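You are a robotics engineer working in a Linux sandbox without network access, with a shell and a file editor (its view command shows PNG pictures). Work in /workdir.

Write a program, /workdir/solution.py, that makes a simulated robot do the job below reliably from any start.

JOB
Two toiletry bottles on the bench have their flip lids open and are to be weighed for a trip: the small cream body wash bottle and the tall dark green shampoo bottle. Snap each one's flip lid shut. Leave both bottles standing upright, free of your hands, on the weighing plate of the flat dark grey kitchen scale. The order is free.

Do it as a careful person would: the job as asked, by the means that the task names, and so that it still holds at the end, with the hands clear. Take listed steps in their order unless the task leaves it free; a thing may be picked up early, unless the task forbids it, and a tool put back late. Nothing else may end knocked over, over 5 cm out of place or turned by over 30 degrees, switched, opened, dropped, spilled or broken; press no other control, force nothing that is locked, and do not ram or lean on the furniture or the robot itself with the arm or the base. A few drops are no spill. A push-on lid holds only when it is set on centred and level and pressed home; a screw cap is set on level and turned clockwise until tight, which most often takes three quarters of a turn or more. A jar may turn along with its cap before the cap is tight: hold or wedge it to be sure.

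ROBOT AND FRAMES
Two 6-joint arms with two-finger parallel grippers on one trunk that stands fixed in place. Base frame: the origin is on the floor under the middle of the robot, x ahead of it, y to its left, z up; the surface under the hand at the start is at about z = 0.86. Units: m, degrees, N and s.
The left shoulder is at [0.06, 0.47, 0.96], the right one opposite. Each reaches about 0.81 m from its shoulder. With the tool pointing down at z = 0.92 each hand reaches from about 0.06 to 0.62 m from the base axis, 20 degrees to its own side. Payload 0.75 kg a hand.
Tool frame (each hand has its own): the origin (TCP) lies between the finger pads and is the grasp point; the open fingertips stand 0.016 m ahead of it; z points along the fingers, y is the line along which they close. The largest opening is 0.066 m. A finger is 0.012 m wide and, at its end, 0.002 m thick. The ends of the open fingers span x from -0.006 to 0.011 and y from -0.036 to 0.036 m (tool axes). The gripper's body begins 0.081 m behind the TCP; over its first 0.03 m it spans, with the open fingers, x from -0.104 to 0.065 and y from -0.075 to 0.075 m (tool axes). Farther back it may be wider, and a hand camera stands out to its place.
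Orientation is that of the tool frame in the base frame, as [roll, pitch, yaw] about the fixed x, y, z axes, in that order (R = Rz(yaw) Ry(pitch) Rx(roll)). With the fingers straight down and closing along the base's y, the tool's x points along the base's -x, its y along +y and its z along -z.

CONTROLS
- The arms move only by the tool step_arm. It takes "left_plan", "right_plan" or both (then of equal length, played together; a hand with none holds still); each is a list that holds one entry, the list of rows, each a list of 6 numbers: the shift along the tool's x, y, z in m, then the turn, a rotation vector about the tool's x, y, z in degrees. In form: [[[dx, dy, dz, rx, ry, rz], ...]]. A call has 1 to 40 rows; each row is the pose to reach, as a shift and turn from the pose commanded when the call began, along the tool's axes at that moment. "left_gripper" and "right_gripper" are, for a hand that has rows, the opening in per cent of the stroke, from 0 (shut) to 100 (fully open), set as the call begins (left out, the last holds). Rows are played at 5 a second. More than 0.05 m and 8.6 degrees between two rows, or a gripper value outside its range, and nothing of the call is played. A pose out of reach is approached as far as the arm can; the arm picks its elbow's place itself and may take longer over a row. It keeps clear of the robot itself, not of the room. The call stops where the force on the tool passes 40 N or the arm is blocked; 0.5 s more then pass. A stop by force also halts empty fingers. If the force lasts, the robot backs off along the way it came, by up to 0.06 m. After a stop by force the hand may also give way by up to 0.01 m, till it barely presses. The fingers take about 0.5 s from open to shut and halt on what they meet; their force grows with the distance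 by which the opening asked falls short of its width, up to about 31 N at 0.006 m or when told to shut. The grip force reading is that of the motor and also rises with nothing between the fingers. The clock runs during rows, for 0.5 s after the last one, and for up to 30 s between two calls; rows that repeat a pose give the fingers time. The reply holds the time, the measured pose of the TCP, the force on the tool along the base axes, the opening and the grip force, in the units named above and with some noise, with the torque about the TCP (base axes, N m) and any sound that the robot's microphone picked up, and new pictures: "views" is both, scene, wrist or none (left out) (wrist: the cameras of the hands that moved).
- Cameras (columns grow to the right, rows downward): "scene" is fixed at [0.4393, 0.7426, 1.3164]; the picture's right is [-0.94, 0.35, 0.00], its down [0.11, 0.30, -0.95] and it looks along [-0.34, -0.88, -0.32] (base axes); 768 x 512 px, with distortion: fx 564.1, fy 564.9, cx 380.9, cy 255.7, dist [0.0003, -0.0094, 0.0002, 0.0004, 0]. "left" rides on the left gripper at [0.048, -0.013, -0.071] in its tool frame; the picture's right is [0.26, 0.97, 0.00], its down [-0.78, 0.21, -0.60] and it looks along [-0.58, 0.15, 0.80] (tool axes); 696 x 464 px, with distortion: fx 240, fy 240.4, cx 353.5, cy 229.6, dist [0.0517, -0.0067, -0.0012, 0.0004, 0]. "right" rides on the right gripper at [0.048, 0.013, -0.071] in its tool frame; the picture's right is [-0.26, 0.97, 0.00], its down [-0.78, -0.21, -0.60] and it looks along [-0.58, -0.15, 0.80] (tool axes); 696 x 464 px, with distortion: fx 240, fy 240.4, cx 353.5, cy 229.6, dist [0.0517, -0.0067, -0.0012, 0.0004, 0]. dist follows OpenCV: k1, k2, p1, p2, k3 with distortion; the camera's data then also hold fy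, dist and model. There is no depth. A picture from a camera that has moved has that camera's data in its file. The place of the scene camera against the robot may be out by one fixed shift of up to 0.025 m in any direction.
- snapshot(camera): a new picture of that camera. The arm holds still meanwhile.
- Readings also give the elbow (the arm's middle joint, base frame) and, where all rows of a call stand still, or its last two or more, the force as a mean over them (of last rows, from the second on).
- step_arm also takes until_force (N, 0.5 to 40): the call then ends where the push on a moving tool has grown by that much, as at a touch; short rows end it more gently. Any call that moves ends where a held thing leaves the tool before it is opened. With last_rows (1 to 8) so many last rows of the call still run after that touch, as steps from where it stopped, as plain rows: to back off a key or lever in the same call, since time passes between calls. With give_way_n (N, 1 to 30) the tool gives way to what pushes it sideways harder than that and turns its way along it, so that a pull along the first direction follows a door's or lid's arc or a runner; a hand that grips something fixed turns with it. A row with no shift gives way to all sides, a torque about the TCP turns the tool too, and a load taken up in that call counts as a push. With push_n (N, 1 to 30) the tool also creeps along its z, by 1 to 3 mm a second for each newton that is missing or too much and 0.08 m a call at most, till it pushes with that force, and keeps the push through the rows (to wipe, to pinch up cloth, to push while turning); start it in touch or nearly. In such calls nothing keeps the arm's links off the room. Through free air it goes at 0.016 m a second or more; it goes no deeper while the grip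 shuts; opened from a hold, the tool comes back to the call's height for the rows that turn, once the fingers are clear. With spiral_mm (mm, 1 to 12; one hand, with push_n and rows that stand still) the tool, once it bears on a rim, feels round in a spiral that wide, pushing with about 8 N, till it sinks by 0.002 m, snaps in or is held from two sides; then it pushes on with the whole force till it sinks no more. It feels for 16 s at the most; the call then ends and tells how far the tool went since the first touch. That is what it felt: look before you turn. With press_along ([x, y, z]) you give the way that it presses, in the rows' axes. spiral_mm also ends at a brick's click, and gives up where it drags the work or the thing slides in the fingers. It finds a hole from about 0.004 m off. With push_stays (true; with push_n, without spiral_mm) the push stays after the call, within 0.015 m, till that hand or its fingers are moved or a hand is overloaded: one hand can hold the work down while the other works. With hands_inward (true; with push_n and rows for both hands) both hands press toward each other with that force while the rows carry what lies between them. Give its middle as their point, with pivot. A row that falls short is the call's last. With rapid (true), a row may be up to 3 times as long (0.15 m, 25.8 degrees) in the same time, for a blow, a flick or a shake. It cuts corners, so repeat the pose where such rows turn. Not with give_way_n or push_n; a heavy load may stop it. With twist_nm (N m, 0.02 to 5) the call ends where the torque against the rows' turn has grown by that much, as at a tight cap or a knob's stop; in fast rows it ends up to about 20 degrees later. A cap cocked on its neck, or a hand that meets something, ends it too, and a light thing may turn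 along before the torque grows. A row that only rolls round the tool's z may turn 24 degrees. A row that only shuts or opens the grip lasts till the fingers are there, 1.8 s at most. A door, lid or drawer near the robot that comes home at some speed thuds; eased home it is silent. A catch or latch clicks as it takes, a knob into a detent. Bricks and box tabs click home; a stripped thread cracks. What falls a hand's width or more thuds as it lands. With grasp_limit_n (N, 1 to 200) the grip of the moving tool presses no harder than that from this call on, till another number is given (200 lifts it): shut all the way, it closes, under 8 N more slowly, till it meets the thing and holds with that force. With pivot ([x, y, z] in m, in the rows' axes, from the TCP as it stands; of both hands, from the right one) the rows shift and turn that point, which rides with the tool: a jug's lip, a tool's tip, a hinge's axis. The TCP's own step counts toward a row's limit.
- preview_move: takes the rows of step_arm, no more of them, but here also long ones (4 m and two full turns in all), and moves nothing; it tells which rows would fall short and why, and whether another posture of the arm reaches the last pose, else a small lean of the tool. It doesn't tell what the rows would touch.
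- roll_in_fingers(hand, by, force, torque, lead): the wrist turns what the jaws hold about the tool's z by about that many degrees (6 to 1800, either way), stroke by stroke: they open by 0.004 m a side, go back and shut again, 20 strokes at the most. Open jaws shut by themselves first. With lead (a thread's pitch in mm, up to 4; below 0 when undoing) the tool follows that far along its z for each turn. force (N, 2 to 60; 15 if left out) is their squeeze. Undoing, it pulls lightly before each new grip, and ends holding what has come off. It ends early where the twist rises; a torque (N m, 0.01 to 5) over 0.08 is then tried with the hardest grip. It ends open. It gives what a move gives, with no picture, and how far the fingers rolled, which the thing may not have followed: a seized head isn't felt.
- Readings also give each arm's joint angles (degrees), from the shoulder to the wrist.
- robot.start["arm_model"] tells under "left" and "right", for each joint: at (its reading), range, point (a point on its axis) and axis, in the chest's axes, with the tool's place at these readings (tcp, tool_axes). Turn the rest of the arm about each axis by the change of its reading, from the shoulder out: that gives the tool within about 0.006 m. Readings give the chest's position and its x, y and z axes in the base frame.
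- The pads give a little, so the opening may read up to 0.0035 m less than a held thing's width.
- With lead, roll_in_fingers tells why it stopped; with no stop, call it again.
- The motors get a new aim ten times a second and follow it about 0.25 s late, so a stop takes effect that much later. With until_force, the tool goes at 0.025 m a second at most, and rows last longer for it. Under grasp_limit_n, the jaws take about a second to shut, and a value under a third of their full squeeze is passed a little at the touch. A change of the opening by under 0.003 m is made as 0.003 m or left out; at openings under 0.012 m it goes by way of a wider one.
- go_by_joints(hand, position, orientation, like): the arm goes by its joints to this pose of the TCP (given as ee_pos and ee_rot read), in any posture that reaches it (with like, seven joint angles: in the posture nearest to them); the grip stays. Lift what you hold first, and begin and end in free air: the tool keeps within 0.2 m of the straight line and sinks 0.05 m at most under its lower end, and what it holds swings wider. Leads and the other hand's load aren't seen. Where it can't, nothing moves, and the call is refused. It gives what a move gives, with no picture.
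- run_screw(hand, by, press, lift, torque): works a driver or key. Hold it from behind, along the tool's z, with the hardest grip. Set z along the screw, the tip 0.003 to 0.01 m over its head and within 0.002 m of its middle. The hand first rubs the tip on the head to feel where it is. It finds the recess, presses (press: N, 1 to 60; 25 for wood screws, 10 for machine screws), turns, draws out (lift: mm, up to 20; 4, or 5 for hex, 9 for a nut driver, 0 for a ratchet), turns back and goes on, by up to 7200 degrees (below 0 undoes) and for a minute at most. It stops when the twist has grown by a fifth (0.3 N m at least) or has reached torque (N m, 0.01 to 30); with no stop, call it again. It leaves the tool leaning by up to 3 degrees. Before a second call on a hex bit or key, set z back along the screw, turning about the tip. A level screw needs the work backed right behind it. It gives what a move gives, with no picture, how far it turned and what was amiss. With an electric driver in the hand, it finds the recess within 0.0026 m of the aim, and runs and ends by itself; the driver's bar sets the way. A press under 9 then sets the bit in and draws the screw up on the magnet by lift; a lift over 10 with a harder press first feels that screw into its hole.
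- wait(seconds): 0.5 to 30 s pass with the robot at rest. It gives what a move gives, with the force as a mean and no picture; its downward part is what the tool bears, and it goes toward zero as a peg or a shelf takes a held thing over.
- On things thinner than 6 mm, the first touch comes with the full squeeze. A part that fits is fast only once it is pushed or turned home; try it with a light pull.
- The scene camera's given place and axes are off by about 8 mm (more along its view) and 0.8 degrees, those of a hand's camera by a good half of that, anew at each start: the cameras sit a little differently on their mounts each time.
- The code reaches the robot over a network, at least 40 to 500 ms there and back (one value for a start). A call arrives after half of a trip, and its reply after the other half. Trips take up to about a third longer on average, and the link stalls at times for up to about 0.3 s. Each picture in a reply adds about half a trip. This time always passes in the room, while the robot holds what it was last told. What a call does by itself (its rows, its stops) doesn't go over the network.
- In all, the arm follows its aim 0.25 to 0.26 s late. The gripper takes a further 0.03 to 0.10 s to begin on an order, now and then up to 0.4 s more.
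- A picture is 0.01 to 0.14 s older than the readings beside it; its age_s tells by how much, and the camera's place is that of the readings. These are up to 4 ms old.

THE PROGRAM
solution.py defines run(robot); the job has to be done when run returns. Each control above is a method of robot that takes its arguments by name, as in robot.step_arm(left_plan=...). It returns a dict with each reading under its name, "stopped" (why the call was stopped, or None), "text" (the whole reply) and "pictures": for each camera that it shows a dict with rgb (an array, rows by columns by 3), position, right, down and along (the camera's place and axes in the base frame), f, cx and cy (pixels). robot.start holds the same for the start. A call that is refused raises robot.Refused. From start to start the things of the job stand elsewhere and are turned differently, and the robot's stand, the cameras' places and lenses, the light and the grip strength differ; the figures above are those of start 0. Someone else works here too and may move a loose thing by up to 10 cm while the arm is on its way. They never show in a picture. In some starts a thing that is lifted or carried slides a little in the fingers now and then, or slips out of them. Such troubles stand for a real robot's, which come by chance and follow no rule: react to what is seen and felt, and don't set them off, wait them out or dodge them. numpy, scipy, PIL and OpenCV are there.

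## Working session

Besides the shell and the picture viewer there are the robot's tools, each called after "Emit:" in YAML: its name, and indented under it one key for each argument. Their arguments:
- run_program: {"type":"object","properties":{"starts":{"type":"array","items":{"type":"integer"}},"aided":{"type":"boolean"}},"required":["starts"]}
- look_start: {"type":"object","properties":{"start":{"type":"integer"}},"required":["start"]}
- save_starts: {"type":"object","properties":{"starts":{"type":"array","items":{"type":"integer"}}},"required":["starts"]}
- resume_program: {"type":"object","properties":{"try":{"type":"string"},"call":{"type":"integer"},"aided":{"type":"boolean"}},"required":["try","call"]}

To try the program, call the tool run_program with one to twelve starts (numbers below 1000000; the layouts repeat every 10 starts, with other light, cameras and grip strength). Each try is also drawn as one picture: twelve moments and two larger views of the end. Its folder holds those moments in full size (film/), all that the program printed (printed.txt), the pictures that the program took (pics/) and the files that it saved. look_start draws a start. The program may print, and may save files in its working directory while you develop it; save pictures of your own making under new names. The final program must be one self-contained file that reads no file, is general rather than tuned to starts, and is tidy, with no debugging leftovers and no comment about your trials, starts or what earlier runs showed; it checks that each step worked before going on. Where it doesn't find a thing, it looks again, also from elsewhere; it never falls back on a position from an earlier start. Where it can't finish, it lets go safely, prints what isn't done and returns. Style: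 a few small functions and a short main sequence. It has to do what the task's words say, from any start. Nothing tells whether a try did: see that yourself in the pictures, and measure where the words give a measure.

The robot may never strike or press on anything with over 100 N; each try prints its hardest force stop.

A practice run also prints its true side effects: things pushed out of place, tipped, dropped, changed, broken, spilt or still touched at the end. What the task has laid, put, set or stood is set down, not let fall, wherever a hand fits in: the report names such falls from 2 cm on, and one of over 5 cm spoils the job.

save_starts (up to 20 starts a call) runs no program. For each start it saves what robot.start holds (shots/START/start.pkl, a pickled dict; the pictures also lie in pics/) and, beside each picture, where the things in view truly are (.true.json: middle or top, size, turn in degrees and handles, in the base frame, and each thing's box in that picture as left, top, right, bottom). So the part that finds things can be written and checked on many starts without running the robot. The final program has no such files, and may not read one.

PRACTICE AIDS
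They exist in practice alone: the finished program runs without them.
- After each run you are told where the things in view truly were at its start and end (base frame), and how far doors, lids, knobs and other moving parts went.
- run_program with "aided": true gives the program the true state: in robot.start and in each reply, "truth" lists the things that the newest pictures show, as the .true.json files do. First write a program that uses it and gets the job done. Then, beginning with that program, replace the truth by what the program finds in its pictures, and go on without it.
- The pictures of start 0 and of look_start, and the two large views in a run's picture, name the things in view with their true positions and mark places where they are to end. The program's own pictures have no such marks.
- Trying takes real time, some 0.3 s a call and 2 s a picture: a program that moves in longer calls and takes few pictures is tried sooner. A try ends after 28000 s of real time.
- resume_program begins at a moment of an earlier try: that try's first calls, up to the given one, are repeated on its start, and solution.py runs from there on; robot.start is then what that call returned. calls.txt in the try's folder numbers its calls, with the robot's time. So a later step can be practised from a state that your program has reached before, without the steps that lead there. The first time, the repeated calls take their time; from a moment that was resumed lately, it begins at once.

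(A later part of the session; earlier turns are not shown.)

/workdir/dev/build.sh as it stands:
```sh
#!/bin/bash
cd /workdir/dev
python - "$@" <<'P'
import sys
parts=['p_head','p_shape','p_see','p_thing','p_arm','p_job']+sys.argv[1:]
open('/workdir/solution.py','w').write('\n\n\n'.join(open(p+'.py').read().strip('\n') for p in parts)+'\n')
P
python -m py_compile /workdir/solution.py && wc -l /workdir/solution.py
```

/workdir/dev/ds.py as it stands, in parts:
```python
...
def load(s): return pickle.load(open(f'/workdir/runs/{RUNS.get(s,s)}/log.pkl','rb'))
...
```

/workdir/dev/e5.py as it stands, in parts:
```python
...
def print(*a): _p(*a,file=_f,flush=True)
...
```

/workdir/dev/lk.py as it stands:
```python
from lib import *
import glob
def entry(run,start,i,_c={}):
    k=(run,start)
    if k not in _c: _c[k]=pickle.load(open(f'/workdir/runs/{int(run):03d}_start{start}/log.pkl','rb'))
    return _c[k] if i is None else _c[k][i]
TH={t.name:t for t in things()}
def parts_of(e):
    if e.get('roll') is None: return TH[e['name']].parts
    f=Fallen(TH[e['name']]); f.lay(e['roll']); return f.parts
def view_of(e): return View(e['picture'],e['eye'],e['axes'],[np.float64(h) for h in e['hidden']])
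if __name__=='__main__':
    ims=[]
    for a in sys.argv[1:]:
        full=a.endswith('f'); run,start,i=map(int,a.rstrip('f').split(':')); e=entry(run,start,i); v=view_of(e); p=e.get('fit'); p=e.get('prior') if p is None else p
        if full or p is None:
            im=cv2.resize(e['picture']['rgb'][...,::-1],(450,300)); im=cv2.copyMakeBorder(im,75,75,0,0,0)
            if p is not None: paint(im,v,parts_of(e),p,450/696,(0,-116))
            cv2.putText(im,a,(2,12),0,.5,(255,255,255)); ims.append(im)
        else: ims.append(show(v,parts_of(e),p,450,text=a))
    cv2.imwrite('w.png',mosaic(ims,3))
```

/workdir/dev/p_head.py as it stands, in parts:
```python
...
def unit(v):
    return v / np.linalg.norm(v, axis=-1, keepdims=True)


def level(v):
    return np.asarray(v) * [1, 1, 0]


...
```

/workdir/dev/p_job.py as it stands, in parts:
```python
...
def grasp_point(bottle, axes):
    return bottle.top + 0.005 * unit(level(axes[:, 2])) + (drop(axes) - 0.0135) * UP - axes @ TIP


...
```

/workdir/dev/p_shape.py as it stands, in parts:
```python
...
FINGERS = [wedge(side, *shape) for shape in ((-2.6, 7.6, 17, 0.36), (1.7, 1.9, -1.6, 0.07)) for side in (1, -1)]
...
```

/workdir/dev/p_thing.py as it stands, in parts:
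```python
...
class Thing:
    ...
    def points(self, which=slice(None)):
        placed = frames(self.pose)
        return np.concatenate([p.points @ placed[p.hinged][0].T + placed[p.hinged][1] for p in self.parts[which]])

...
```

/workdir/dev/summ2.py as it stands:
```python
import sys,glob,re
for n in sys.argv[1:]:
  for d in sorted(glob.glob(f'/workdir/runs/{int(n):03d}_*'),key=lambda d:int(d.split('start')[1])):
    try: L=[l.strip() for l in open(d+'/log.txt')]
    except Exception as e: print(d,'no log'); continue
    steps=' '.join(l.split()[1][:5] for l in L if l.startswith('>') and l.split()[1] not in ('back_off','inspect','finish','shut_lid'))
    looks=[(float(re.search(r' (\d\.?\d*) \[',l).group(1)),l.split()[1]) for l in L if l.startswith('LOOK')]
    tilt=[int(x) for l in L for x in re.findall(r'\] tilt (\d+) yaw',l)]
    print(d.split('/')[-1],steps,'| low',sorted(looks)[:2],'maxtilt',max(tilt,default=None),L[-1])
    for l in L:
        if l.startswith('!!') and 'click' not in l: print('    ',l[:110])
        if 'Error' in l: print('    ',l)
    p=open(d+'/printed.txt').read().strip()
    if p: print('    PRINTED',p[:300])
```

Emit:
run_program:
  starts: [8865,7754,1085,1015,1125,1137,1048,1016,1099,1046]
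  aided: true

```text
start 8865: the program ran to its end; ended at 369 s after 169 calls; force stops 0; side effects: none; picture: runs/030_start8865/film.png
truly, at the start (base frame, m): body wash bottle flip lid middle [0.471, 0.261, 1.002], turned to 110.0 degrees (shut 0.0, open 150.0); body wash bottle middle [0.447, 0.256, 0.923], turned -79.0 degrees; kitchen scale pan top [0.4, 0.072, 0.878], turned 180.0 degrees; shampoo bottle flip lid middle [0.299, -0.214, 1.072], turned to 110.0 degrees (shut 0.0, open 150.0); shampoo bottle middle [0.321, -0.204, 0.958], turned 115.0 degrees; clothespin jaw middle [0.525, -0.368, 0.869], turned to -0.0 degrees (shut 0.0, open 14.0); clothespin middle [0.533, -0.371, 0.869], turned -89.0 degrees; clothespin jaw middle [0.553, -0.372, 0.869], turned to -0.0 degrees (shut 0.0, open 14.0); clothespin middle [0.561, -0.375, 0.869], turned -88.0 degrees; rechargeable battery middle [0.56, 0.627, 0.889], turned -90.0 degrees; kitchen scale tare button middle [0.345, 0.176, 0.879], slid to -0.0 (shut 0.0, open 0.002); clothespin jaw middle [0.525, -0.277, 0.869], turned to -0.0 degrees (shut 0.0, open 14.0); clothespin jaw middle [0.581, -0.367, 0.869], turned to -0.0 degrees (shut 0.0, open 14.0); yellow washcloth middle [0.593, 0.463, 0.863], its own corners [[0.498, 0.55, 0.863], [0.505, 0.373, 0.863], [0.682, 0.379, 0.864], [0.676, 0.555, 0.863]], 100% lying open; clothespin middle [0.533, -0.28, 0.869], turned -86.0 degrees; rechargeable battery middle [0.56, 0.66, 0.889], turned -90.0 degrees
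truly, at the end (base frame, m): body wash bottle flip lid middle [0.425, 0.098, 1.009], turned to -0.0 degrees (shut 0.0, open 150.0); body wash bottle middle [0.425, 0.098, 0.941], turned -112.0 degrees; kitchen scale pan top [0.4, 0.072, 0.878], turned 180.0 degrees; shampoo bottle flip lid middle [0.379, 0.043, 1.079], turned to -0.0 degrees (shut 0.0, open 150.0); shampoo bottle middle [0.378, 0.043, 0.976], turned 132.0 degrees; kitchen scale tare button middle [0.345, 0.176, 0.879], slid to -0.0 (shut 0.0, open 0.002)
truly, parts that move: body wash bottle flip lid turns from 0 (shut) to 150 (open) degrees: 110 at the start, -0 to 110 on the way, -0 at the end; shampoo bottle flip lid turns from 0 (shut) to 150 (open) degrees: 110 at the start, -0 to 110 on the way, -0 at the end; clothespin jaw turns from 0 (shut) to 14 (open) degrees: -0 at the start, -0 to -0 on the way, -0 at the end; clothespin jaw turns from 0 (shut) to 14 (open) degrees: -0 at the start, -0 to -0 on the way, -0 at the end; kitchen scale tare button slides from 0 (shut) to 2 (open) mm: -0 at the start, -0 to -0 on the way, -0 at the end; clothespin jaw turns from 0 (shut) to 14 (open) degrees: -0 at the start, -0 to -0 on the way, -0 at the end; clothespin jaw turns from 0 (shut) to 14 (open) degrees: -0 at the start, -0 to -0 on the way, -0 at the end; clothespin jaw turns from 0 (shut) to 14 (open) degrees: -0 at the start, -0 to -0 on the way, -0 at the end

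start 7754: the program ran to its end; ended at 352 s after 190 calls; force stops 0; side effects: none; picture: runs/030_start7754/film.png
truly, at the start (base frame, m): body wash bottle flip lid middle [0.322, 0.362, 1.002], turned to 110.0 degrees (shut 0.0, open 150.0); body wash bottle middle [0.315, 0.339, 0.923], turned -17.0 degrees; kitchen scale pan top [0.35, 0.022, 0.878], turned 180.0 degrees; shampoo bottle flip lid middle [0.355, -0.142, 1.072], turned to 110.0 degrees (shut 0.0, open 150.0); shampoo bottle middle [0.359, -0.166, 0.958], turned 10.0 degrees; kitchen scale tare button middle [0.295, 0.126, 0.879], slid to -0.0 (shut 0.0, open 0.002); clothespin jaw middle [0.475, -0.418, 0.869], turned to -0.0 degrees (shut 0.0, open 14.0); clothespin middle [0.483, -0.421, 0.869], turned -89.0 degrees; clothespin jaw middle [0.503, -0.422, 0.869], turned to -0.0 degrees (shut 0.0, open 14.0); clothespin middle [0.511, -0.425, 0.869], turned -88.0 degrees; kitchen scale middle [0.35, 0.04, 0.869], turned 180.0 degrees; clothespin jaw middle [0.475, -0.327, 0.869], turned to -0.0 degrees (shut 0.0, open 14.0); clothespin middle [0.483, -0.33, 0.869], turned -86.0 degrees; clothespin jaw middle [0.531, -0.417, 0.869], turned to -0.0 degrees (shut 0.0, open 14.0); clothespin middle [0.539, -0.42, 0.869], turned -87.0 degrees; clothespin jaw middle [0.503, -0.322, 0.869], turned to -0.0 degrees (shut 0.0, open 14.0)
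truly, at the end (base frame, m): body wash bottle flip lid middle [0.321, 0.049, 1.009], turned to 0.0 degrees (shut 0.0, open 150.0); body wash bottle middle [0.321, 0.049, 0.941], turned -7.0 degrees; kitchen scale pan top [0.35, 0.022, 0.878], turned -180.0 degrees; shampoo bottle flip lid middle [0.374, -0.015, 1.079], turned to 0.0 degrees (shut 0.0, open 150.0); shampoo bottle middle [0.374, -0.014, 0.976], turned -11.0 degrees; kitchen scale tare button middle [0.295, 0.126, 0.879], slid to -0.0 (shut 0.0, open 0.002)
truly, parts that move: body wash bottle flip lid turns from 0 (shut) to 150 (open) degrees: 110 at the start, -0 to 110 on the way, 0 at the end; shampoo bottle flip lid turns from 0 (shut) to 150 (open) degrees: 110 at the start, 0 to 110 on the way, 0 at the end; kitchen scale tare button slides from 0 (shut) to 2 (open) mm: -0 at the start, -0 to -0 on the way, -0 at the end; clothespin jaw turns from 0 (shut) to 14 (open) degrees: -0 at the start, -0 to -0 on the way, -0 at the end; clothespin jaw turns from 0 (shut) to 14 (open) degrees: -0 at the start, -0 to -0 on the way, -0 at the end; clothespin jaw turns from 0 (shut) to 14 (open) degrees: -0 at the start, -0 to -0 on the way, -0 at the end; clothespin jaw turns from 0 (shut) to 14 (open) degrees: -0 at the start, -0 to -0 on the way, -0 at the end; clothespin jaw turns from 0 (shut) to 14 (open) degrees: -0 at the start, -0 to -0 on the way, -0 at the end

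start 1085: the program ran to its end; ended at 424 s after 197 calls; force stops 0; side effects: none; picture: runs/030_start1085/film.png
truly, at the start (base frame, m): body wash bottle flip lid middle [0.471, 0.261, 1.002], turned to 110.0 degrees (shut 0.0, open 150.0); body wash bottle middle [0.447, 0.256, 0.923], turned -79.0 degrees; kitchen scale pan top [0.4, 0.072, 0.878], turned 180.0 degrees; shampoo bottle flip lid middle [0.299, -0.214, 1.072], turned to 110.0 degrees (shut 0.0, open 150.0); shampoo bottle middle [0.321, -0.204, 0.958], turned 115.0 degrees; kitchen scale tare button middle [0.345, 0.176, 0.879], slid to -0.0 (shut 0.0, open 0.002); kitchen scale middle [0.4, 0.09, 0.869], turned 180.0 degrees; clothespin jaw middle [0.525, -0.368, 0.869], turned to -0.0 degrees (shut 0.0, open 14.0); clothespin middle [0.533, -0.371, 0.869], turned -89.0 degrees; clothespin jaw middle [0.553, -0.372, 0.869], turned to -0.0 degrees (shut 0.0, open 14.0); clothespin middle [0.561, -0.375, 0.869], turned -88.0 degrees; clothespin jaw middle [0.525, -0.277, 0.869], turned to -0.0 degrees (shut 0.0, open 14.0); clothespin jaw middle [0.581, -0.367, 0.869], turned to -0.0 degrees (shut 0.0, open 14.0); clothespin middle [0.533, -0.28, 0.869], turned -86.0 degrees; clothespin middle [0.589, -0.37, 0.869], turned -87.0 degrees; peg tray middle [0.58, -0.325, 0.872], turned -90.0 degrees
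truly, at the end (base frame, m): body wash bottle flip lid middle [0.426, 0.101, 1.009], turned to -0.0 degrees (shut 0.0, open 150.0); body wash bottle middle [0.427, 0.101, 0.941], turned -111.0 degrees; kitchen scale pan top [0.4, 0.072, 0.878], turned -180.0 degrees; shampoo bottle flip lid middle [0.363, 0.04, 1.079], turned to -0.0 degrees (shut 0.0, open 150.0); shampoo bottle middle [0.363, 0.039, 0.976], turned 133.0 degrees; kitchen scale tare button middle [0.345, 0.176, 0.879], slid to -0.0 (shut 0.0, open 0.002)
truly, parts that move: body wash bottle flip lid turns from 0 (shut) to 150 (open) degrees: 110 at the start, -0 to 110 on the way, -0 at the end; shampoo bottle flip lid turns from 0 (shut) to 150 (open) degrees: 110 at the start, -0 to 110 on the way, -0 at the end; kitchen scale tare button slides from 0 (shut) to 2 (open) mm: -0 at the start, -0 to -0 on the way, -0 at the end; clothespin jaw turns from 0 (shut) to 14 (open) degrees: -0 at the start, -0 to -0 on the way, -0 at the end; clothespin jaw turns from 0 (shut) to 14 (open) degrees: -0 at the start, -0 to -0 on the way, -0 at the end; clothespin jaw turns from 0 (shut) to 14 (open) degrees: -0 at the start, -0 to -0 on the way, -0 at the end; clothespin jaw turns from 0 (shut) to 14 (open) degrees: -0 at the start, -0 to -0 on the way, -0 at the end; clothespin jaw turns from 0 (shut) to 14 (open) degrees: -0 at the start, -0 to -0 on the way, -0 at the end

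start 1015: the program ran to its end; ended at 396 s after 190 calls; force stops 0; side effects: none; picture: runs/030_start1015/film.png
truly, at the start (base frame, m): body wash bottle flip lid middle [0.471, 0.261, 1.002], turned to 110.0 degrees (shut 0.0, open 150.0); body wash bottle middle [0.447, 0.256, 0.923], turned -79.0 degrees; kitchen scale pan top [0.4, 0.072, 0.878], turned 180.0 degrees; shampoo bottle flip lid middle [0.299, -0.214, 1.072], turned to 110.0 degrees (shut 0.0, open 150.0); shampoo bottle middle [0.321, -0.204, 0.958], turned 115.0 degrees; kitchen scale tare button middle [0.345, 0.176, 0.879], slid to -0.0 (shut 0.0, open 0.002); kitchen scale middle [0.4, 0.09, 0.869], turned 180.0 degrees; clothespin jaw middle [0.525, -0.368, 0.869], turned to -0.0 degrees (shut 0.0, open 14.0); clothespin middle [0.533, -0.371, 0.869], turned -89.0 degrees; clothespin jaw middle [0.553, -0.372, 0.869], turned to -0.0 degrees (shut 0.0, open 14.0); clothespin middle [0.561, -0.375, 0.869], turned -88.0 degrees; clothespin jaw middle [0.525, -0.277, 0.869], turned to -0.0 degrees (shut 0.0, open 14.0); clothespin jaw middle [0.581, -0.367, 0.869], turned to -0.0 degrees (shut 0.0, open 14.0); clothespin middle [0.533, -0.28, 0.869], turned -86.0 degrees; clothespin middle [0.589, -0.37, 0.869], turned -87.0 degrees; peg tray middle [0.58, -0.325, 0.872], turned -90.0 degrees
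truly, at the end (base frame, m): body wash bottle flip lid middle [0.426, 0.101, 1.009], turned to 0.0 degrees (shut 0.0, open 150.0); body wash bottle middle [0.427, 0.101, 0.941], turned -113.0 degrees; kitchen scale pan top [0.4, 0.072, 0.878], turned 180.0 degrees; shampoo bottle flip lid middle [0.373, 0.047, 1.079], turned to -0.0 degrees (shut 0.0, open 150.0); shampoo bottle middle [0.372, 0.047, 0.976], turned 131.0 degrees; kitchen scale tare button middle [0.345, 0.176, 0.879], slid to -0.0 (shut 0.0, open 0.002)
truly, parts that move: body wash bottle flip lid turns from 0 (shut) to 150 (open) degrees: 110 at the start, 0 to 110 on the way, 0 at the end; shampoo bottle flip lid turns from 0 (shut) to 150 (open) degrees: 110 at the start, -0 to 110 on the way, -0 at the end; kitchen scale tare button slides from 0 (shut) to 2 (open) mm: -0 at the start, -0 to -0 on the way, -0 at the end; clothespin jaw turns from 0 (shut) to 14 (open) degrees: -0 at the start, -0 to -0 on the way, -0 at the end; clothespin jaw turns from 0 (shut) to 14 (open) degrees: -0 at the start, -0 to -0 on the way, -0 at the end; clothespin jaw turns from 0 (shut) to 14 (open) degrees: -0 at the start, -0 to -0 on the way, -0 at the end; clothespin jaw turns from 0 (shut) to 14 (open) degrees: -0 at the start, -0 to -0 on the way, -0 at the end; clothespin jaw turns from 0 (shut) to 14 (open) degrees: -0 at the start, -0 to -0 on the way, -0 at the end

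start 1125: the program ran to its end; ended at 334 s after 192 calls; force stops 0; side effects: none; picture: runs/030_start1125/film.png
truly, at the start (base frame, m): body wash bottle flip lid middle [0.471, 0.261, 1.002], turned to 110.0 degrees (shut 0.0, open 150.0); body wash bottle middle [0.447, 0.256, 0.923], turned -79.0 degrees; kitchen scale pan top [0.4, 0.072, 0.878], turned 180.0 degrees; shampoo bottle flip lid middle [0.299, -0.214, 1.072], turned to 110.0 degrees (shut 0.0, open 150.0); shampoo bottle middle [0.321, -0.204, 0.958], turned 115.0 degrees; kitchen scale tare button middle [0.345, 0.176, 0.879], slid to -0.0 (shut 0.0, open 0.002); kitchen scale middle [0.4, 0.09, 0.869], turned 180.0 degrees; clothespin middle [0.533, -0.371, 0.869], turned -89.0 degrees; clothespin jaw middle [0.553, -0.372, 0.869], turned to -0.0 degrees (shut 0.0, open 14.0); clothespin middle [0.561, -0.375, 0.869], turned -88.0 degrees; clothespin jaw middle [0.581, -0.367, 0.869], turned to -0.0 degrees (shut 0.0, open 14.0); clothespin middle [0.589, -0.37, 0.869], turned -87.0 degrees; peg tray middle [0.58, -0.325, 0.872], turned -90.0 degrees; clothespin jaw middle [0.609, -0.37, 0.869], turned to -0.0 degrees (shut 0.0, open 14.0); clothespin middle [0.617, -0.374, 0.869], turned -94.0 degrees
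truly, at the end (base frame, m): body wash bottle flip lid middle [0.43, 0.101, 1.009], turned to 0.0 degrees (shut 0.0, open 150.0); body wash bottle middle [0.431, 0.101, 0.941], turned -111.0 degrees; kitchen scale pan top [0.4, 0.072, 0.878], turned -180.0 degrees; shampoo bottle flip lid middle [0.379, 0.048, 1.079], turned to -0.0 degrees (shut 0.0, open 150.0); shampoo bottle middle [0.378, 0.047, 0.976], turned 130.0 degrees; kitchen scale tare button middle [0.345, 0.176, 0.879], slid to -0.0 (shut 0.0, open 0.002)
truly, parts that move: body wash bottle flip lid turns from 0 (shut) to 150 (open) degrees: 110 at the start, 0 to 110 on the way, 0 at the end; shampoo bottle flip lid turns from 0 (shut) to 150 (open) degrees: 110 at the start, -0 to 110 on the way, -0 at the end; kitchen scale tare button slides from 0 (shut) to 2 (open) mm: -0 at the start, -0 to -0 on the way, -0 at the end; clothespin jaw turns from 0 (shut) to 14 (open) degrees: -0 at the start, -0 to -0 on the way, -0 at the end; clothespin jaw turns from 0 (shut) to 14 (open) degrees: -0 at the start, -0 to -0 on the way, -0 at the end; clothespin jaw turns from 0 (shut) to 14 (open) degrees: -0 at the start, -0 to -0 on the way, -0 at the end; clothespin jaw turns from 0 (shut) to 14 (open) degrees: -0 at the start, -0 to -0 on the way, -0 at the end; clothespin jaw turns from 0 (shut) to 14 (open) degrees: -0 at the start, -0 to -0 on the way, -0 at the end

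start 1137: the program ran to its end; ended at 558 s after 258 calls; force stops 0; side effects: none; picture: runs/030_start1137/film.png
truly, at the start (base frame, m): body wash bottle flip lid middle [0.454, 0.334, 1.002], turned to 110.0 degrees (shut 0.0, open 150.0); body wash bottle middle [0.443, 0.312, 0.923], turned -26.0 degrees; kitchen scale pan top [0.45, 0.072, 0.878], turned 180.0 degrees; shampoo bottle flip lid middle [0.474, -0.036, 1.072], turned to 110.0 degrees (shut 0.0, open 150.0); shampoo bottle middle [0.473, -0.06, 0.958], turned -2.0 degrees; kitchen scale tare button middle [0.395, 0.176, 0.879], slid to -0.0 (shut 0.0, open 0.002); kitchen scale middle [0.45, 0.09, 0.869], turned 180.0 degrees; clothespin jaw middle [0.575, -0.368, 0.869], turned to -0.0 degrees (shut 0.0, open 14.0); clothespin middle [0.583, -0.371, 0.869], turned -89.0 degrees; clothespin jaw middle [0.603, -0.372, 0.869], turned to -0.0 degrees (shut 0.0, open 14.0); clothespin middle [0.611, -0.375, 0.869], turned -88.0 degrees; clothespin jaw middle [0.575, -0.277, 0.869], turned to -0.0 degrees (shut 0.0, open 14.0); clothespin middle [0.583, -0.28, 0.869], turned -86.0 degrees
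truly, at the end (base frame, m): body wash bottle flip lid middle [0.482, 0.099, 1.009], turned to -0.0 degrees (shut 0.0, open 150.0); body wash bottle middle [0.482, 0.099, 0.941], turned 10.0 degrees; kitchen scale pan top [0.45, 0.072, 0.878], turned 180.0 degrees; shampoo bottle flip lid middle [0.424, 0.042, 1.079], turned to 0.0 degrees (shut 0.0, open 150.0); shampoo bottle middle [0.424, 0.043, 0.976], turned 1.0 degrees; kitchen scale tare button middle [0.395, 0.176, 0.879], slid to -0.0 (shut 0.0, open 0.002)
truly, parts that move: body wash bottle flip lid turns from 0 (shut) to 150 (open) degrees: 110 at the start, 0 to 110 on the way, -0 at the end; shampoo bottle flip lid turns from 0 (shut) to 150 (open) degrees: 110 at the start, -0 to 110 on the way, 0 at the end; kitchen scale tare button slides from 0 (shut) to 2 (open) mm: -0 at the start, -0 to -0 on the way, -0 at the end; clothespin jaw turns from 0 (shut) to 14 (open) degrees: -0 at the start, -0 to -0 on the way, -0 at the end; clothespin jaw turns from 0 (shut) to 14 (open) degrees: -0 at the start, -0 to -0 on the way, -0 at the end; clothespin jaw turns from 0 (shut) to 14 (open) degrees: -0 at the start, -0 to -0 on the way, -0 at the end; middle bench drawer slides from 0 (shut) to 360 (open) mm: 0 at the start, 0 to 0 on the way, 0 at the end; clothespin jaw turns from 0 (shut) to 14 (open) degrees: -0 at the start, -0 to -0 on the way, -0 at the end

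start 1048: the program ran to its end; ended at 538 s after 317 calls; force stops 0; side effects: none; picture: runs/030_start1048/film.png
truly, at the start (base frame, m): body wash bottle flip lid middle [0.459, 0.1, 1.002], turned to 110.0 degrees (shut 0.0, open 150.0); body wash bottle middle [0.469, 0.122, 0.923], turned 154.0 degrees; kitchen scale pan top [0.5, -0.128, 0.878], turned 180.0 degrees; shampoo bottle flip lid middle [0.464, -0.315, 1.072], turned to 110.0 degrees (shut 0.0, open 150.0); shampoo bottle middle [0.467, -0.291, 0.958], turned 174.0 degrees; kitchen scale tare button middle [0.445, -0.024, 0.879], slid to -0.0 (shut 0.0, open 0.002); kitchen scale middle [0.5, -0.11, 0.869], turned 180.0 degrees
truly, at the end (base frame, m): body wash bottle flip lid middle [0.469, -0.096, 1.009], turned to -0.0 degrees (shut 0.0, open 150.0); body wash bottle middle [0.47, -0.097, 0.941], turned -165.0 degrees; kitchen scale pan top [0.5, -0.128, 0.878], turned 180.0 degrees; shampoo bottle flip lid middle [0.526, -0.155, 1.079], turned to -0.0 degrees (shut 0.0, open 150.0); shampoo bottle middle [0.525, -0.155, 0.976], turned 159.0 degrees
truly, parts that move: body wash bottle flip lid turns from 0 (shut) to 150 (open) degrees: 110 at the start, 0 to 110 on the way, -0 at the end; shampoo bottle flip lid turns from 0 (shut) to 150 (open) degrees: 110 at the start, -0 to 110 on the way, -0 at the end; kitchen scale tare button slides from 0 (shut) to 2 (open) mm: -0 at the start, -0 to -0 on the way, -0 at the end; middle bench drawer slides from 0 (shut) to 360 (open) mm: 0 at the start, 0 to 0 on the way, 0 at the end; clothespin jaw turns from 0 (shut) to 14 (open) degrees: -0 at the start, -0 to -0 on the way, -0 at the end; clothespin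 jaw turns from 0 (shut) to 14 (open) degrees: -0 at the start, -0 to -0 on the way, -0 at the end; clothespin jaw turns from 0 (shut) to 14 (open) degrees: -0 at the start, -0 to -0 on the way, -0 at the end; clothespin jaw turns from 0 (shut) to 14 (open) degrees: -0 at the start, -0 to -0 on the way, -0 at the end

start 1016: the program ran to its end; ended at 373 s after 186 calls; force stops 0; side effects: none; picture: runs/030_start1016/film.png
truly, at the start (base frame, m): body wash bottle flip lid middle [0.524, 0.271, 1.002], turned to 110.0 degrees (shut 0.0, open 150.0); body wash bottle middle [0.527, 0.295, 0.923], turned 173.0 degrees; kitchen scale pan top [0.55, 0.022, 0.878], turned 180.0 degrees; shampoo bottle flip lid middle [0.608, -0.28, 1.072], turned to 110.0 degrees (shut 0.0, open 150.0); shampoo bottle middle [0.595, -0.3, 0.958], turned -33.0 degrees
truly, at the end (base frame, m): body wash bottle flip lid middle [0.525, 0.049, 1.009], turned to -0.0 degrees (shut 0.0, open 150.0); body wash bottle middle [0.526, 0.049, 0.941], turned -153.0 degrees; kitchen scale pan top [0.55, 0.022, 0.878], turned 180.0 degrees; shampoo bottle flip lid middle [0.582, -0.01, 1.079], turned to 0.0 degrees (shut 0.0, open 150.0); shampoo bottle middle [0.582, -0.009, 0.976], turned -23.0 degrees
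truly, parts that move: body wash bottle flip lid turns from 0 (shut) to 150 (open) degrees: 110 at the start, -0 to 110 on the way, -0 at the end; shampoo bottle flip lid turns from 0 (shut) to 150 (open) degrees: 110 at the start, 0 to 110 on the way, 0 at the end; kitchen scale tare button slides from 0 (shut) to 2 (open) mm: -0 at the start, -0 to -0 on the way, -0 at the end; middle bench drawer slides from 0 (shut) to 360 (open) mm: 0 at the start, 0 to 0 on the way, 0 at the end; clothespin jaw turns from 0 (shut) to 14 (open) degrees: -0 at the start, -0 to -0 on the way, -0 at the end; clothespin jaw turns from 0 (shut) to 14 (open) degrees: -0 at the start, -0 to -0 on the way, -0 at the end; clothespin jaw turns from 0 (shut) to 14 (open) degrees: -0 at the start, -0 to -0 on the way, -0 at the end; clothespin jaw turns from 0 (shut) to 14 (open) degrees: -0 at the start, -0 to -0 on the way, -0 at the end

start 1099: the program ran to its end; ended at 395 s after 183 calls; force stops 0; side effects: none; picture: runs/030_start1099/film.png
truly, at the start (base frame, m): body wash bottle flip lid middle [0.501, 0.257, 1.002], turned to 110.0 degrees (shut 0.0, open 150.0); body wash bottle middle [0.522, 0.269, 0.923], turned 121.0 degrees; kitchen scale pan top [0.5, 0.072, 0.878], turned 180.0 degrees; shampoo bottle flip lid middle [0.512, -0.226, 1.072], turned to 110.0 degrees (shut 0.0, open 150.0); shampoo bottle middle [0.512, -0.202, 0.958], turned -180.0 degrees
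truly, at the end (base frame, m): body wash bottle flip lid middle [0.531, 0.101, 1.009], turned to 0.0 degrees (shut 0.0, open 150.0); body wash bottle middle [0.531, 0.101, 0.941], turned 90.0 degrees; kitchen scale pan top [0.5, 0.072, 0.878], turned 180.0 degrees; shampoo bottle flip lid middle [0.473, 0.041, 1.079], turned to -0.0 degrees (shut 0.0, open 150.0); shampoo bottle middle [0.473, 0.04, 0.976], turned 180.0 degrees; kitchen scale tare button middle [0.445, 0.176, 0.879], slid to -0.0 (shut 0.0, open 0.002)
truly, parts that move: body wash bottle flip lid turns from 0 (shut) to 150 (open) degrees: 110 at the start, 0 to 110 on the way, 0 at the end; shampoo bottle flip lid turns from 0 (shut) to 150 (open) degrees: 110 at the start, 0 to 110 on the way, -0 at the end; kitchen scale tare button slides from 0 (shut) to 2 (open) mm: -0 at the start, -0 to -0 on the way, -0 at the end; middle bench drawer slides from 0 (shut) to 360 (open) mm: 0 at the start, 0 to 0 on the way, 0 at the end; clothespin jaw turns from 0 (shut) to 14 (open) degrees: -0 at the start, -0 to -0 on the way, -0 at the end; clothespin jaw turns from 0 (shut) to 14 (open) degrees: -0 at the start, -0 to -0 on the way, -0 at the end; clothespin jaw turns from 0 (shut) to 14 (open) degrees: -0 at the start, -0 to -0 on the way, -0 at the end; clothespin jaw turns from 0 (shut) to 14 (open) degrees: -0 at the start, -0 to -0 on the way, -0 at the end

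start 1046: the program ran to its end; ended at 442 s after 200 calls; force stops 0; side effects: none; picture: runs/030_start1046/film.png
truly, at the start (base frame, m): body wash bottle flip lid middle [0.524, 0.271, 1.002], turned to 110.0 degrees (shut 0.0, open 150.0); body wash bottle middle [0.527, 0.295, 0.923], turned 173.0 degrees; kitchen scale pan top [0.55, 0.022, 0.878], turned 180.0 degrees; shampoo bottle flip lid middle [0.608, -0.28, 1.072], turned to 110.0 degrees (shut 0.0, open 150.0); shampoo bottle middle [0.595, -0.3, 0.958], turned -33.0 degrees
truly, at the end (base frame, m): body wash bottle flip lid middle [0.524, 0.049, 1.009], turned to -0.0 degrees (shut 0.0, open 150.0); body wash bottle middle [0.525, 0.048, 0.941], turned -155.0 degrees; kitchen scale pan top [0.55, 0.022, 0.878], turned 180.0 degrees; shampoo bottle flip lid middle [0.577, -0.007, 1.079], turned to -0.0 degrees (shut 0.0, open 150.0); shampoo bottle middle [0.577, -0.006, 0.976], turned -27.0 degrees
truly, parts that move: body wash bottle flip lid turns from 0 (shut) to 150 (open) degrees: 110 at the start, 0 to 110 on the way, -0 at the end; shampoo bottle flip lid turns from 0 (shut) to 150 (open) degrees: 110 at the start, 0 to 110 on the way, -0 at the end; kitchen scale tare button slides from 0 (shut) to 2 (open) mm: -0 at the start, -0 to -0 on the way, -0 at the end; middle bench drawer slides from 0 (shut) to 360 (open) mm: 0 at the start, 0 to 0 on the way, 0 at the end; clothespin jaw turns from 0 (shut) to 14 (open) degrees: -0 at the start, -0 to -0 on the way, -0 at the end; clothespin jaw turns from 0 (shut) to 14 (open) degrees: -0 at the start, -0 to -0 on the way, -0 at the end; clothespin jaw turns from 0 (shut) to 14 (open) degrees: -0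 at the start, -0 to -0 on the way, -0 at the end; clothespin jaw turns from 0 (shut) to 14 (open) degrees: -0 at the start, -0 to -0 on the way, -0 at the end
```

```bash
cd /workdir/dev; mkdir -p bak5; cp p_*.py bak5/; python summ2.py 30 | cut -c1-260; for s in 8865 1085 1015 1137; do echo == $s; grep -E "search|LOOK|disco" ../runs/030_start$s/log.txt | head -9 | cut -c1-150; done
```

```text
030_start1015 disco disco disco appro raise weigh appro trans appro raise weigh appro trans reche reche | low [(0.16, '51'), (0.26, '25')] maxtilt 2 END real 453 cpu 63
030_start1016 disco disco disco appro raise weigh appro trans appro raise weigh appro trans reche reche | low [(0.0, '10'), (0.0, '11')] maxtilt 2 END real 453 cpu 61
     !! right 241.7 stopped in row 2 (right hand): the held thing left the tool; the commanded pose is now the meas
030_start1046 disco disco disco appro raise press weigh appro trans appro raise press weigh appro trans reche reche | low [(0.22, '39'), (0.27, '53')] maxtilt 6 END real 460 cpu 53
030_start1048 disco disco disco appro raise weigh appro trans weigh appro trans weigh appro trans weigh appro trans appro raise weigh appro trans reche reche | low [(0.25, '81'), (0.27, '67')] maxtilt 2 END real 566 cpu 69
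     !! left 158.5 stopped in row 6 (left hand): the held thing left the tool; the commanded pose is now the measur
     !! left 212.7 stopped in row 8 (left hand): the held thing left the tool; the commanded pose is now the measur
     !! left 281.1 stopped in row 8 (left hand): the held thing left the tool; the commanded pose is now the measur
030_start1085 disco disco disco appro raise weigh appro trans appro raise weigh appro trans reche reche | low [(0.16, '51'), (0.31, '25')] maxtilt 3 END real 481 cpu 65
030_start1099 disco disco disco appro raise weigh appro trans appro raise press weigh appro trans reche reche | low [(0.16, '53'), (0.27, '24')] maxtilt 3 END real 479 cpu 75
030_start1125 disco disco disco appro raise weigh appro trans appro raise weigh appro trans reche reche | low [(0.16, '51'), (0.35, '57')] maxtilt 2 END real 423 cpu 57
030_start1137 disco disco disco appro raise weigh appro trans appro raise weigh appro trans find_ stand appro weigh appro trans reche reche | low [(0.0, '48'), (0.0, '49')] maxtilt 90 END real 647 cpu 155
030_start7754 disco disco disco appro raise weigh appro trans appro raise weigh appro trans reche reche | low [(0.14, '51'), (0.34, '38')] maxtilt 2 END real 422 cpu 52
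030_start8865 disco disco disco appro raise weigh appro trans appro raise weigh appro trans reche reche | low [(0.16, '52'), (0.22, '25')] maxtilt 2 END real 469 cpu 86
== 8865
> discover body wash
  search 0 body wash (np.float64(0.24), '[0.5023, 0.3322, 0.9868] tilt [9.4, -1.1] yaw 257 lid 98.6')
  search 1 body wash (np.float64(0.22), '[0.324, -0.1857, 1.0483] tilt [-2.6, -8.3] yaw 91 lid 68.1')
  search 1 body wash (np.float64(0.45), '[0.465, 0.2641, 1.0122] tilt [-0.8, 1.8] yaw 10 lid 105.9')
    search 2 body wash (np.float64(0.32), '[0.5221, 0.3158, 0.9796] tilt [16.4, 4.1] yaw 269 lid 87.1')
    LOOK 2 l body wash 0.3 [0.443, 0.2565, 0.9872] tilt [0.1, 0.1] yaw 12 lid 104.1 | T [0.447, 0.256] [0.86, 0.987] tilt 0 yaw 11 lid 110.0 off [-0.0
    search 3 body wash (np.float64(0.33), '[0.4424, 0.2551, 0.9881] tilt [-1.0, 0.4] yaw 14 lid 89.5')
    LOOK 3 l body wash 0.33 [0.4442, 0.2587, 0.9867] tilt [-0.6, 0.1] yaw 13 lid 104.2 | T [0.447, 0.256] [0.86, 0.987] tilt 0 yaw 11 lid 110.0 off [0
    LOOK 4 l body wash 0.46 [0.4472, 0.2582, 0.9876] tilt [-0.8, 1.5] yaw 11 lid 106.1 | T [0.447, 0.256] [0.86, 0.987] tilt 0 yaw 11 lid 110.0 off [0
== 1085
> discover body wash
  search 0 body wash (np.float64(0.32), '[0.4305, 0.2659, 0.981] tilt [1.4, -3.0] yaw 187 lid 108.5')
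  search 1 body wash (np.float64(0.22), '[0.3182, -0.1885, 1.0578] tilt [2.1, -1.8] yaw 203 lid 110.5')
  search 1 body wash (np.float64(0.45), '[0.4479, 0.266, 1.0032] tilt [-0.4, -0.1] yaw 192 lid 132.9')
    search 2 body wash (np.float64(0.36), '[0.439, 0.2627, 0.9833] tilt [0.5, 1.7] yaw 10 lid 150.0')
    LOOK 2 l body wash 0.38 [0.4509, 0.2602, 0.9875] tilt [0.0, 0.2] yaw 10 lid 150.0 | T [0.447, 0.256] [0.86, 0.987] tilt 0 yaw 11 lid 110.0 off [-0
    LOOK 3 l body wash 0.38 [0.4535, 0.259, 0.9867] tilt [-0.2, 0.3] yaw 5 lid 149.1 | T [0.447, 0.256] [0.86, 0.987] tilt 0 yaw 11 lid 110.0 off [0.0
> discover shampoo
  search 4 shampoo (np.float64(0.2), '[0.8726, 0.0137, 1.0606] tilt [-1.6, 2.3] yaw 162 lid 110.2')
== 1015
> discover body wash
  search 0 body wash (np.float64(0.26), '[0.4625, 0.2707, 0.9839] tilt [-6.5, -1.2] yaw 282 lid 84.6')
  search 1 body wash (np.float64(0.23), '[0.3222, -0.182, 1.0461] tilt [-2.4, -7.8] yaw 272 lid 105.7')
  search 1 body wash (np.float64(0.42), '[0.4363, 0.256, 0.9788] tilt [-1.7, 0.3] yaw 24 lid 78.2')
    LOOK 2 l body wash 0.37 [0.4464, 0.2562, 0.9872] tilt [0.1, 0.1] yaw 12 lid 106.4 | T [0.447, 0.256] [0.86, 0.987] tilt 0 yaw 11 lid 110.0 off [-0
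    LOOK 3 l body wash 0.38 [0.4505, 0.2567, 0.987] tilt [-0.4, 0.5] yaw 11 lid 106.4 | T [0.447, 0.256] [0.86, 0.987] tilt 0 yaw 11 lid 110.0 off [-0
> discover shampoo
  search 4 shampoo (np.float64(0.23), '[0.7923, 0.0402, 1.0901] tilt [-2.8, 0.6] yaw 283 lid 102.1')
  search 5 shampoo (np.float64(0.49), '[0.3168, -0.1869, 1.0599] tilt [4.4, 1.0] yaw 202 lid 112.1')
== 1137
> discover body wash
  search 0 body wash (np.float64(0.38), '[0.4598, 0.3066, 0.9905] tilt [1.0, -1.4] yaw 240 lid 128.1')
  search 1 body wash (np.float64(0.17), '[0.931, -0.2274, 0.9929] tilt [5.9, 0.4] yaw 55 lid 109.6')
    LOOK 2 l body wash 0.46 [0.4389, 0.3027, 0.9868] tilt [0.2, -0.2] yaw 61 lid 110.0 | T [0.443, 0.312] [0.86, 0.987] tilt 0 yaw 64 lid 110.0 off [-
    LOOK 3 l body wash 0.48 [0.436, 0.303, 0.9877] tilt [0.2, -0.4] yaw 63 lid 110.6 | T [0.443, 0.312] [0.86, 0.987] tilt 0 yaw 64 lid 110.0 off [0.0
> discover shampoo
  search 4 shampoo (np.float64(0.38), '[0.4572, -0.0747, 1.0491] tilt [0.5, 0.2] yaw 83 lid 110.0')
  search 5 shampoo (np.float64(0.17), '[0.3225, -0.4659, 1.0834] tilt [-8.1, -5.5] yaw 114 lid 69.9')
    LOOK 6 r shampoo 0.47 [0.4745, -0.0782, 1.0562] tilt [0.6, -0.2] yaw 81 lid 116.4 | T [0.473, -0.06] [0.86, 1.057] tilt 0 yaw 88 lid 110.0 off [-0
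```

```bash
cd /workdir/dev; f=../runs/030_start1137/log.txt; n=$(grep -n "> transfer" $f | sed -n 2p | cut -d: -f1); sed -n "$((n-3)),$((n+22))p" $f | sed 's/^ *//' | cut -c1-190; echo ======; f=../runs/030_start1048/log.txt; grep -E "axes|grip 0 |HAND|!!|> transfer" $f | sed 's/^ *//' | cut -c1-170 | head -24
```

```text
mv r 258.6 [0.469, -0.064, 1.06] err [-1.0, -0.1, 1.2] 0.2 w 0.0661 F [-15.0, -12.0, -6.0] T [0.472, -0.058] [0.86, 1.057] tilt 0 yaw 89 lid 0.0
LOOK 44 r shampoo 0.42 [0.4706, -0.0596, 1.0562] tilt [0.3, -0.1] yaw 92 lid 0.1 | T [0.472, -0.058] [0.86, 1.057] tilt 0 yaw 89 lid 0.0 off [-0.0, 0.2, -0.3, -0.3, 1.6, -5.8]
grip 0 0.0304 32.7 T [0.473, -0.058] [0.86, 1.057] tilt 0 yaw 89 lid -0.0
> transfer shampoo
mv r 263.9 [0.468, -0.063, 1.099] err [-1.1, -0.7, -5.9] 0.5 w 0.0304 F [-13.0, -10.0, -11.0] T [0.471, -0.059] [0.891, 1.09] tilt 1 yaw 89 lid 0.0
HAND 45 [0.4706, -0.0606, 1.0883] tilt [-0.0, 0.8] yaw 93 lid 0.1 rel [2.2, 4.4, -3.6] | T [0.471, -0.059] [0.891, 1.09] tilt 1 yaw 89 lid 0.0
mv r 265.4 [0.468, -0.064, 1.098] err [-0.1, -0.2, -1.4] 0.8 w 0.0304 F [-0.0, -2.0, -13.0] T [0.473, -0.06] [0.894, 1.092] tilt 1 yaw 88 lid 0.0
HAND 46 [0.472, -0.061, 1.0915] tilt [-0.5, 0.4] yaw 92 lid 0.0 rel [2.2, 4.2, -3.5] | T [0.473, -0.06] [0.894, 1.092] tilt 1 yaw 88 lid 0.0
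WATCH 47 [0.4427, 0.0855, 0.8789] tilt [0.3, -0.1] yaw 90 lid 110.0  | T [0.45, 0.09] yaw 90
!! right 269.3 stopped in row 10 (right hand): the held thing left the tool; the commanded pose is now the measured one ['heard: click', 'stopped in row 10 (right hand): the held thing left 
mv r 269.3 [0.42, 0.038, 1.097] err [23.2, -51.8, 7.7] 4.7 w 0.0 F [-3.0, -6.0, -5.0] T [0.465, -0.161] [0.856, 0.914] tilt 90 yaw 90 lid 0.0
> back_off shampoo
grip 0.066 0.0658 0.0 T [0.465, -0.161] [0.856, 0.914] tilt 90 yaw 90 lid 0.0
mv r 274.2 [0.424, -0.047, 1.149] err [-0.8, -2.8, 2.7] 0.4 w 0.0658 F [11.0, 13.0, 4.0] T [0.465, -0.161] [0.856, 0.914] tilt 90 yaw 90 lid 0.0
search 48 shampoo (np.float64(0.24), '[0.427, -0.0049, 1.0537] tilt [10.6, -7.3] yaw 274 lid 0.0')
LOOK 48 r shampoo 0 [0.4462, -0.0101, 1.075] tilt [0.0, 0.0] yaw 83 lid 0.0 | T [0.465, -0.161] [0.856, 0.914] tilt 90 yaw 90 lid 0.0 off [-0.0, 0.2, -0.3, -0.3, 1.6, -5.8]
> inspect shampoo
mv r 280.2 [0.41, -0.101, 1.183] err [-2.3, -0.6, 3.6] 0.5 w 0.0658 F [-17.0, -13.0, -16.0] 
search 49 shampoo (np.float64(0.23), '[0.4257, -0.0331, 1.0656] tilt [9.6, -1.8] yaw 278 lid 9.9')
LOOK 49 r shampoo 0 [0.4462, -0.0101, 1.075] tilt [0.0, 0.0] yaw 83 lid 0.0 | T [0.465, -0.161] [0.856, 0.914] tilt 90 yaw 90 lid 0.0 off [-0.0, 0.2, -0.3, -0.3, 1.6, -5.8]
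mv r 286.5 [0.378, -0.074, 1.187] err [-1.6, 2.3, 0.4] 0.4 w 0.0658 F [-5.0, -10.0, -7.0] 
search 50 shampoo (np.float64(0.19), '[0.4108, 0.0062, 1.061] tilt [4.0, -2.5] yaw 21 lid 0.0')
LOOK 50 r shampoo 0 [0.4462, -0.0101, 1.075] tilt [0.0, 0.0] yaw 83 lid 0.0 | T [0.465, -0.161] [0.856, 0.914] tilt 90 yaw 90 lid 0.0 off [-0.0, 0.2, -0.3, -0.3, 1.6, -5.8]
mv r 292.7 [0.344, -0.044, 1.174] err [-2.1, 1.5, 0.1] 0.4 w 0.0658 F [-8.0, -19.0, -14.0] 
search 51 shampoo (np.float64(0.18), '[0.3462, -0.0289, 1.0791] tilt [4.7, 0.3] yaw 305 lid 6.5')
LOOK 51 r shampoo 0 [0.4462, -0.0101, 1.075] tilt [0.0, 0.0] yaw 83 lid 0.0 | T [0.465, -0.161] [0.856, 0.914] tilt 90 yaw 90 lid 0.0 off [-0.0, 0.2, -0.3, -0.3, 1.6, -5.8]
======
axes swing,pitch,roll [-0.0, 55.0, -15.0] lean 9.0 hinge rel -76 strain 0.0
!! left 94.7 None ['heard: click'] [-11.1, 10.1, 0.0]
axes swing,pitch,roll [-53.0, 40.0, 0.0] lean -0.0 hinge rel -22 strain 0.0
grip 0 0.0303 32.7 T [0.47, 0.121] [0.86, 0.988] tilt 1 yaw 245 lid 0.0
> transfer body wash
HAND 26 [0.4616, 0.1217, 1.0208] tilt [0.2, -1.1] yaw 246 lid 0.4 rel [-0.7, -8.2, -1.6] | T [0.472, 0.122] [0.893, 1.022] tilt 1 yaw 245 lid -0.0
!! left 158.5 stopped in row 6 (left hand): the held thing left the tool; the commanded pose is now the measured one ['stopped in row 6 (left hand): the held thing left t
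axes swing,pitch,roll [-40.0, 40.0, 0.0] lean -0.0 hinge rel -23 strain 0.0
grip 0 0.0303 32.3 T [0.469, 0.12] [0.86, 0.987] tilt 0 yaw 256 lid 0.0
> transfer body wash
!! left 212.7 stopped in row 8 (left hand): the held thing left the tool; the commanded pose is now the measured one ['stopped in row 8 (left hand): the held thing left t
axes swing,pitch,roll [-43.0, 40.0, -0.0] lean 0.0 hinge rel -22 strain 0.0
grip 0 0.0303 32.9 T [0.467, 0.122] [0.86, 0.987] tilt 0 yaw 255 lid 0.0
> transfer body wash
!! left 281.1 stopped in row 8 (left hand): the held thing left the tool; the commanded pose is now the measured one ['stopped in row 8 (left hand): the held thing left t
axes swing,pitch,roll [-40.0, 40.0, -0.0] lean -0.0 hinge rel -22 strain 0.0
grip 0 0.0303 32.8 T [0.464, 0.122] [0.86, 0.987] tilt 0 yaw 259 lid 0.0
> transfer body wash
HAND 55 [0.4559, 0.124, 1.0196] tilt [0.4, 0.2] yaw 259 lid 0.0 rel [0.8, -6.5, -4.8] | T [0.465, 0.124] [0.892, 1.021] tilt 1 yaw 259 lid 0.0
HAND 56 [0.4514, 0.125, 1.0222] tilt [0.3, 0.7] yaw 258 lid 0.0 rel [0.7, -6.5, -4.8] | T [0.46, 0.125] [0.895, 1.023] tilt 1 yaw 258 lid 0.0
HAND 58 [0.4653, -0.0996, 1.0304] tilt [-0.1, -0.4] yaw 285 lid 0.0 rel [3.8, -5.4, -4.7] | T [0.474, -0.1] [0.903, 1.031] tilt 1 yaw 286 lid 0.0
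axes swing,pitch,roll [-35.0, 50.0, -15.0] lean 10.0 hinge rel -83 strain 0.0
!! right 405.8 None ['heard: click'] [0.7, 0.3, 3.4]
axes swing,pitch,roll [25.0, 45.0, -0.0] lean -0.0 hinge rel -144 strain 0.0
```

```bash
cd /workdir/dev; cat > slips.py <<'P'
from lk import *
import os,re
rows=[]
for f in sorted(glob.glob('/workdir/runs/0[123]*/log.txt')):
    run=os.path.basename(os.path.dirname(f))
    if int(run[:3]) in (16,17,18,19) or int(run[:3])<12: continue
    ls=[l.strip() for l in open(f)]; L=None
    for i,l in enumerate(ls):
        if l.startswith('> transfer') and ls[i-2].startswith('LOOK'):
            if L is None: L=pickle.load(open(f[:-3]+'pkl','rb'))
            e=L[int(ls[i-2].split()[1])]; j=next((k for k in range(i,len(ls)) if ls[k].startswith('> back_off')),len(ls))
            # tool pose: camera pose is in the same corrected frame as the fit
            tips=[h[:len(h)//2] for h in e['hidden'][:2]]; k=FINGERS[0].points[:,2]>0.0169; k1=FINGERS[1].points[:,2]>0.0169
            tip=(tips[0][k].mean(0)+tips[1][k1].mean(0))/2; A=e['raw'][1]; fw=unit(level(A[:,2])); d=tip-e['fit'][:3]
            slip=[x for x in ls[i:j] if 'left the tool' in x]; mv=[x for x in ls[i:j] if x.startswith('mv')]
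            t0=e['clock']; ts=float(slip[0].split()[2])-t0 if slip else float(mv[-1].split()[2])-t0
            rows.append((run,e['name'],1000*d@fw,1000*d[2],1000*d@A[:,1],np.degrees(np.arcsin(-A[2,2])),float(ls[i-1].split()[3]),bool(slip),ts,len(mv)))
pickle.dump(rows,open('slips.pkl','wb'))
np.set_printoptions(precision=1,suppress=True)
for n in ('body wash','shampoo'):
    ok=np.array([r[2:7] for r in rows if r[1]==n and not r[7]]); print(n,len(ok),'held: depth,height,side,pitch,force pct 5/25/50/75/95'); print(np.percentile(ok,[5,25,50,75,95],axis=0).T)
    for r in rows:
        if r[1]==n and r[7]: print('  slip',r[0],np.array(r[2:7]),'t %.1f moves %d'%r[8:])
P
python slips.py
```

```text
body wash 43 held: depth,height,side,pitch,force pct 5/25/50/75/95
[[  3.7   4.3   4.6   5.4   6.2]
 [-13.  -11.6 -10.1  -9.3  -8.5]
 [ -1.2  -0.7  -0.2   0.3   1.1]
 [ 40.2  45.1  46.6  47.1  48.6]
 [ 21.2  25.9  31.6  32.8  33.3]]
  slip 012_start59 [  4.1 -12.4   0.2  45.1  32.8] t 9.5 moves 2
  slip 014_start72 [  4.7 -11.2  -0.2  46.6  24.1] t 8.9 moves 2
  slip 020_start150 [  3.2 -11.5  -1.3  46.4  33. ] t 6.2 moves 1
  slip 030_start1048 [  3.4 -10.1  -2.6  40.6  32.7] t 7.8 moves 2
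  slip 030_start1048 [  4.8 -10.   -0.   40.4  32.3] t 5.7 moves 1
  slip 030_start1048 [ 3.3 -8.8 -1.4 40.4 32.9] t 5.3 moves 1
shampoo 46 held: depth,height,side,pitch,force pct 5/25/50/75/95
[[  2.7   4.2   5.3   6.6   7.6]
 [-13.7 -11.9 -10.8  -8.9  -7.4]
 [ -2.9  -1.9  -0.8   0.7   2.2]
 [ 32.6  43.2  43.8  45.   47.7]
 [ 21.3  25.9  31.7  32.9  33.3]]
  slip 012_start57 [  7.6 -13.2  -1.6  43.3  21.3] t 19.1 moves 6
  slip 020_start141 [ 5.1 -8.1 -0.1 41.5 21.2] t 6.8 moves 1
  slip 020_start150 [  3.  -11.2   0.7  47.9  32.9] t 6.4 moves 1
  slip 030_start1137 [ 4.8 -9.9 -1.6 43.5 32.7] t 10.7 moves 3
```

```bash
cd /workdir/dev
sed -i 's/return bottle.top + 0.005 \* unit(level(axes\[:, 2\]))/return bottle.top + 0.008 * unit(level(axes[:, 2]))/' p_job.py; grep -n "0.008 \* unit" p_job.py; ./build.sh p_log
```

```text
29:    return bottle.top + 0.008 * unit(level(axes[:, 2])) + (drop(axes) - 0.0135) * UP - axes @ TIP
1053 /workdir/solution.py
```

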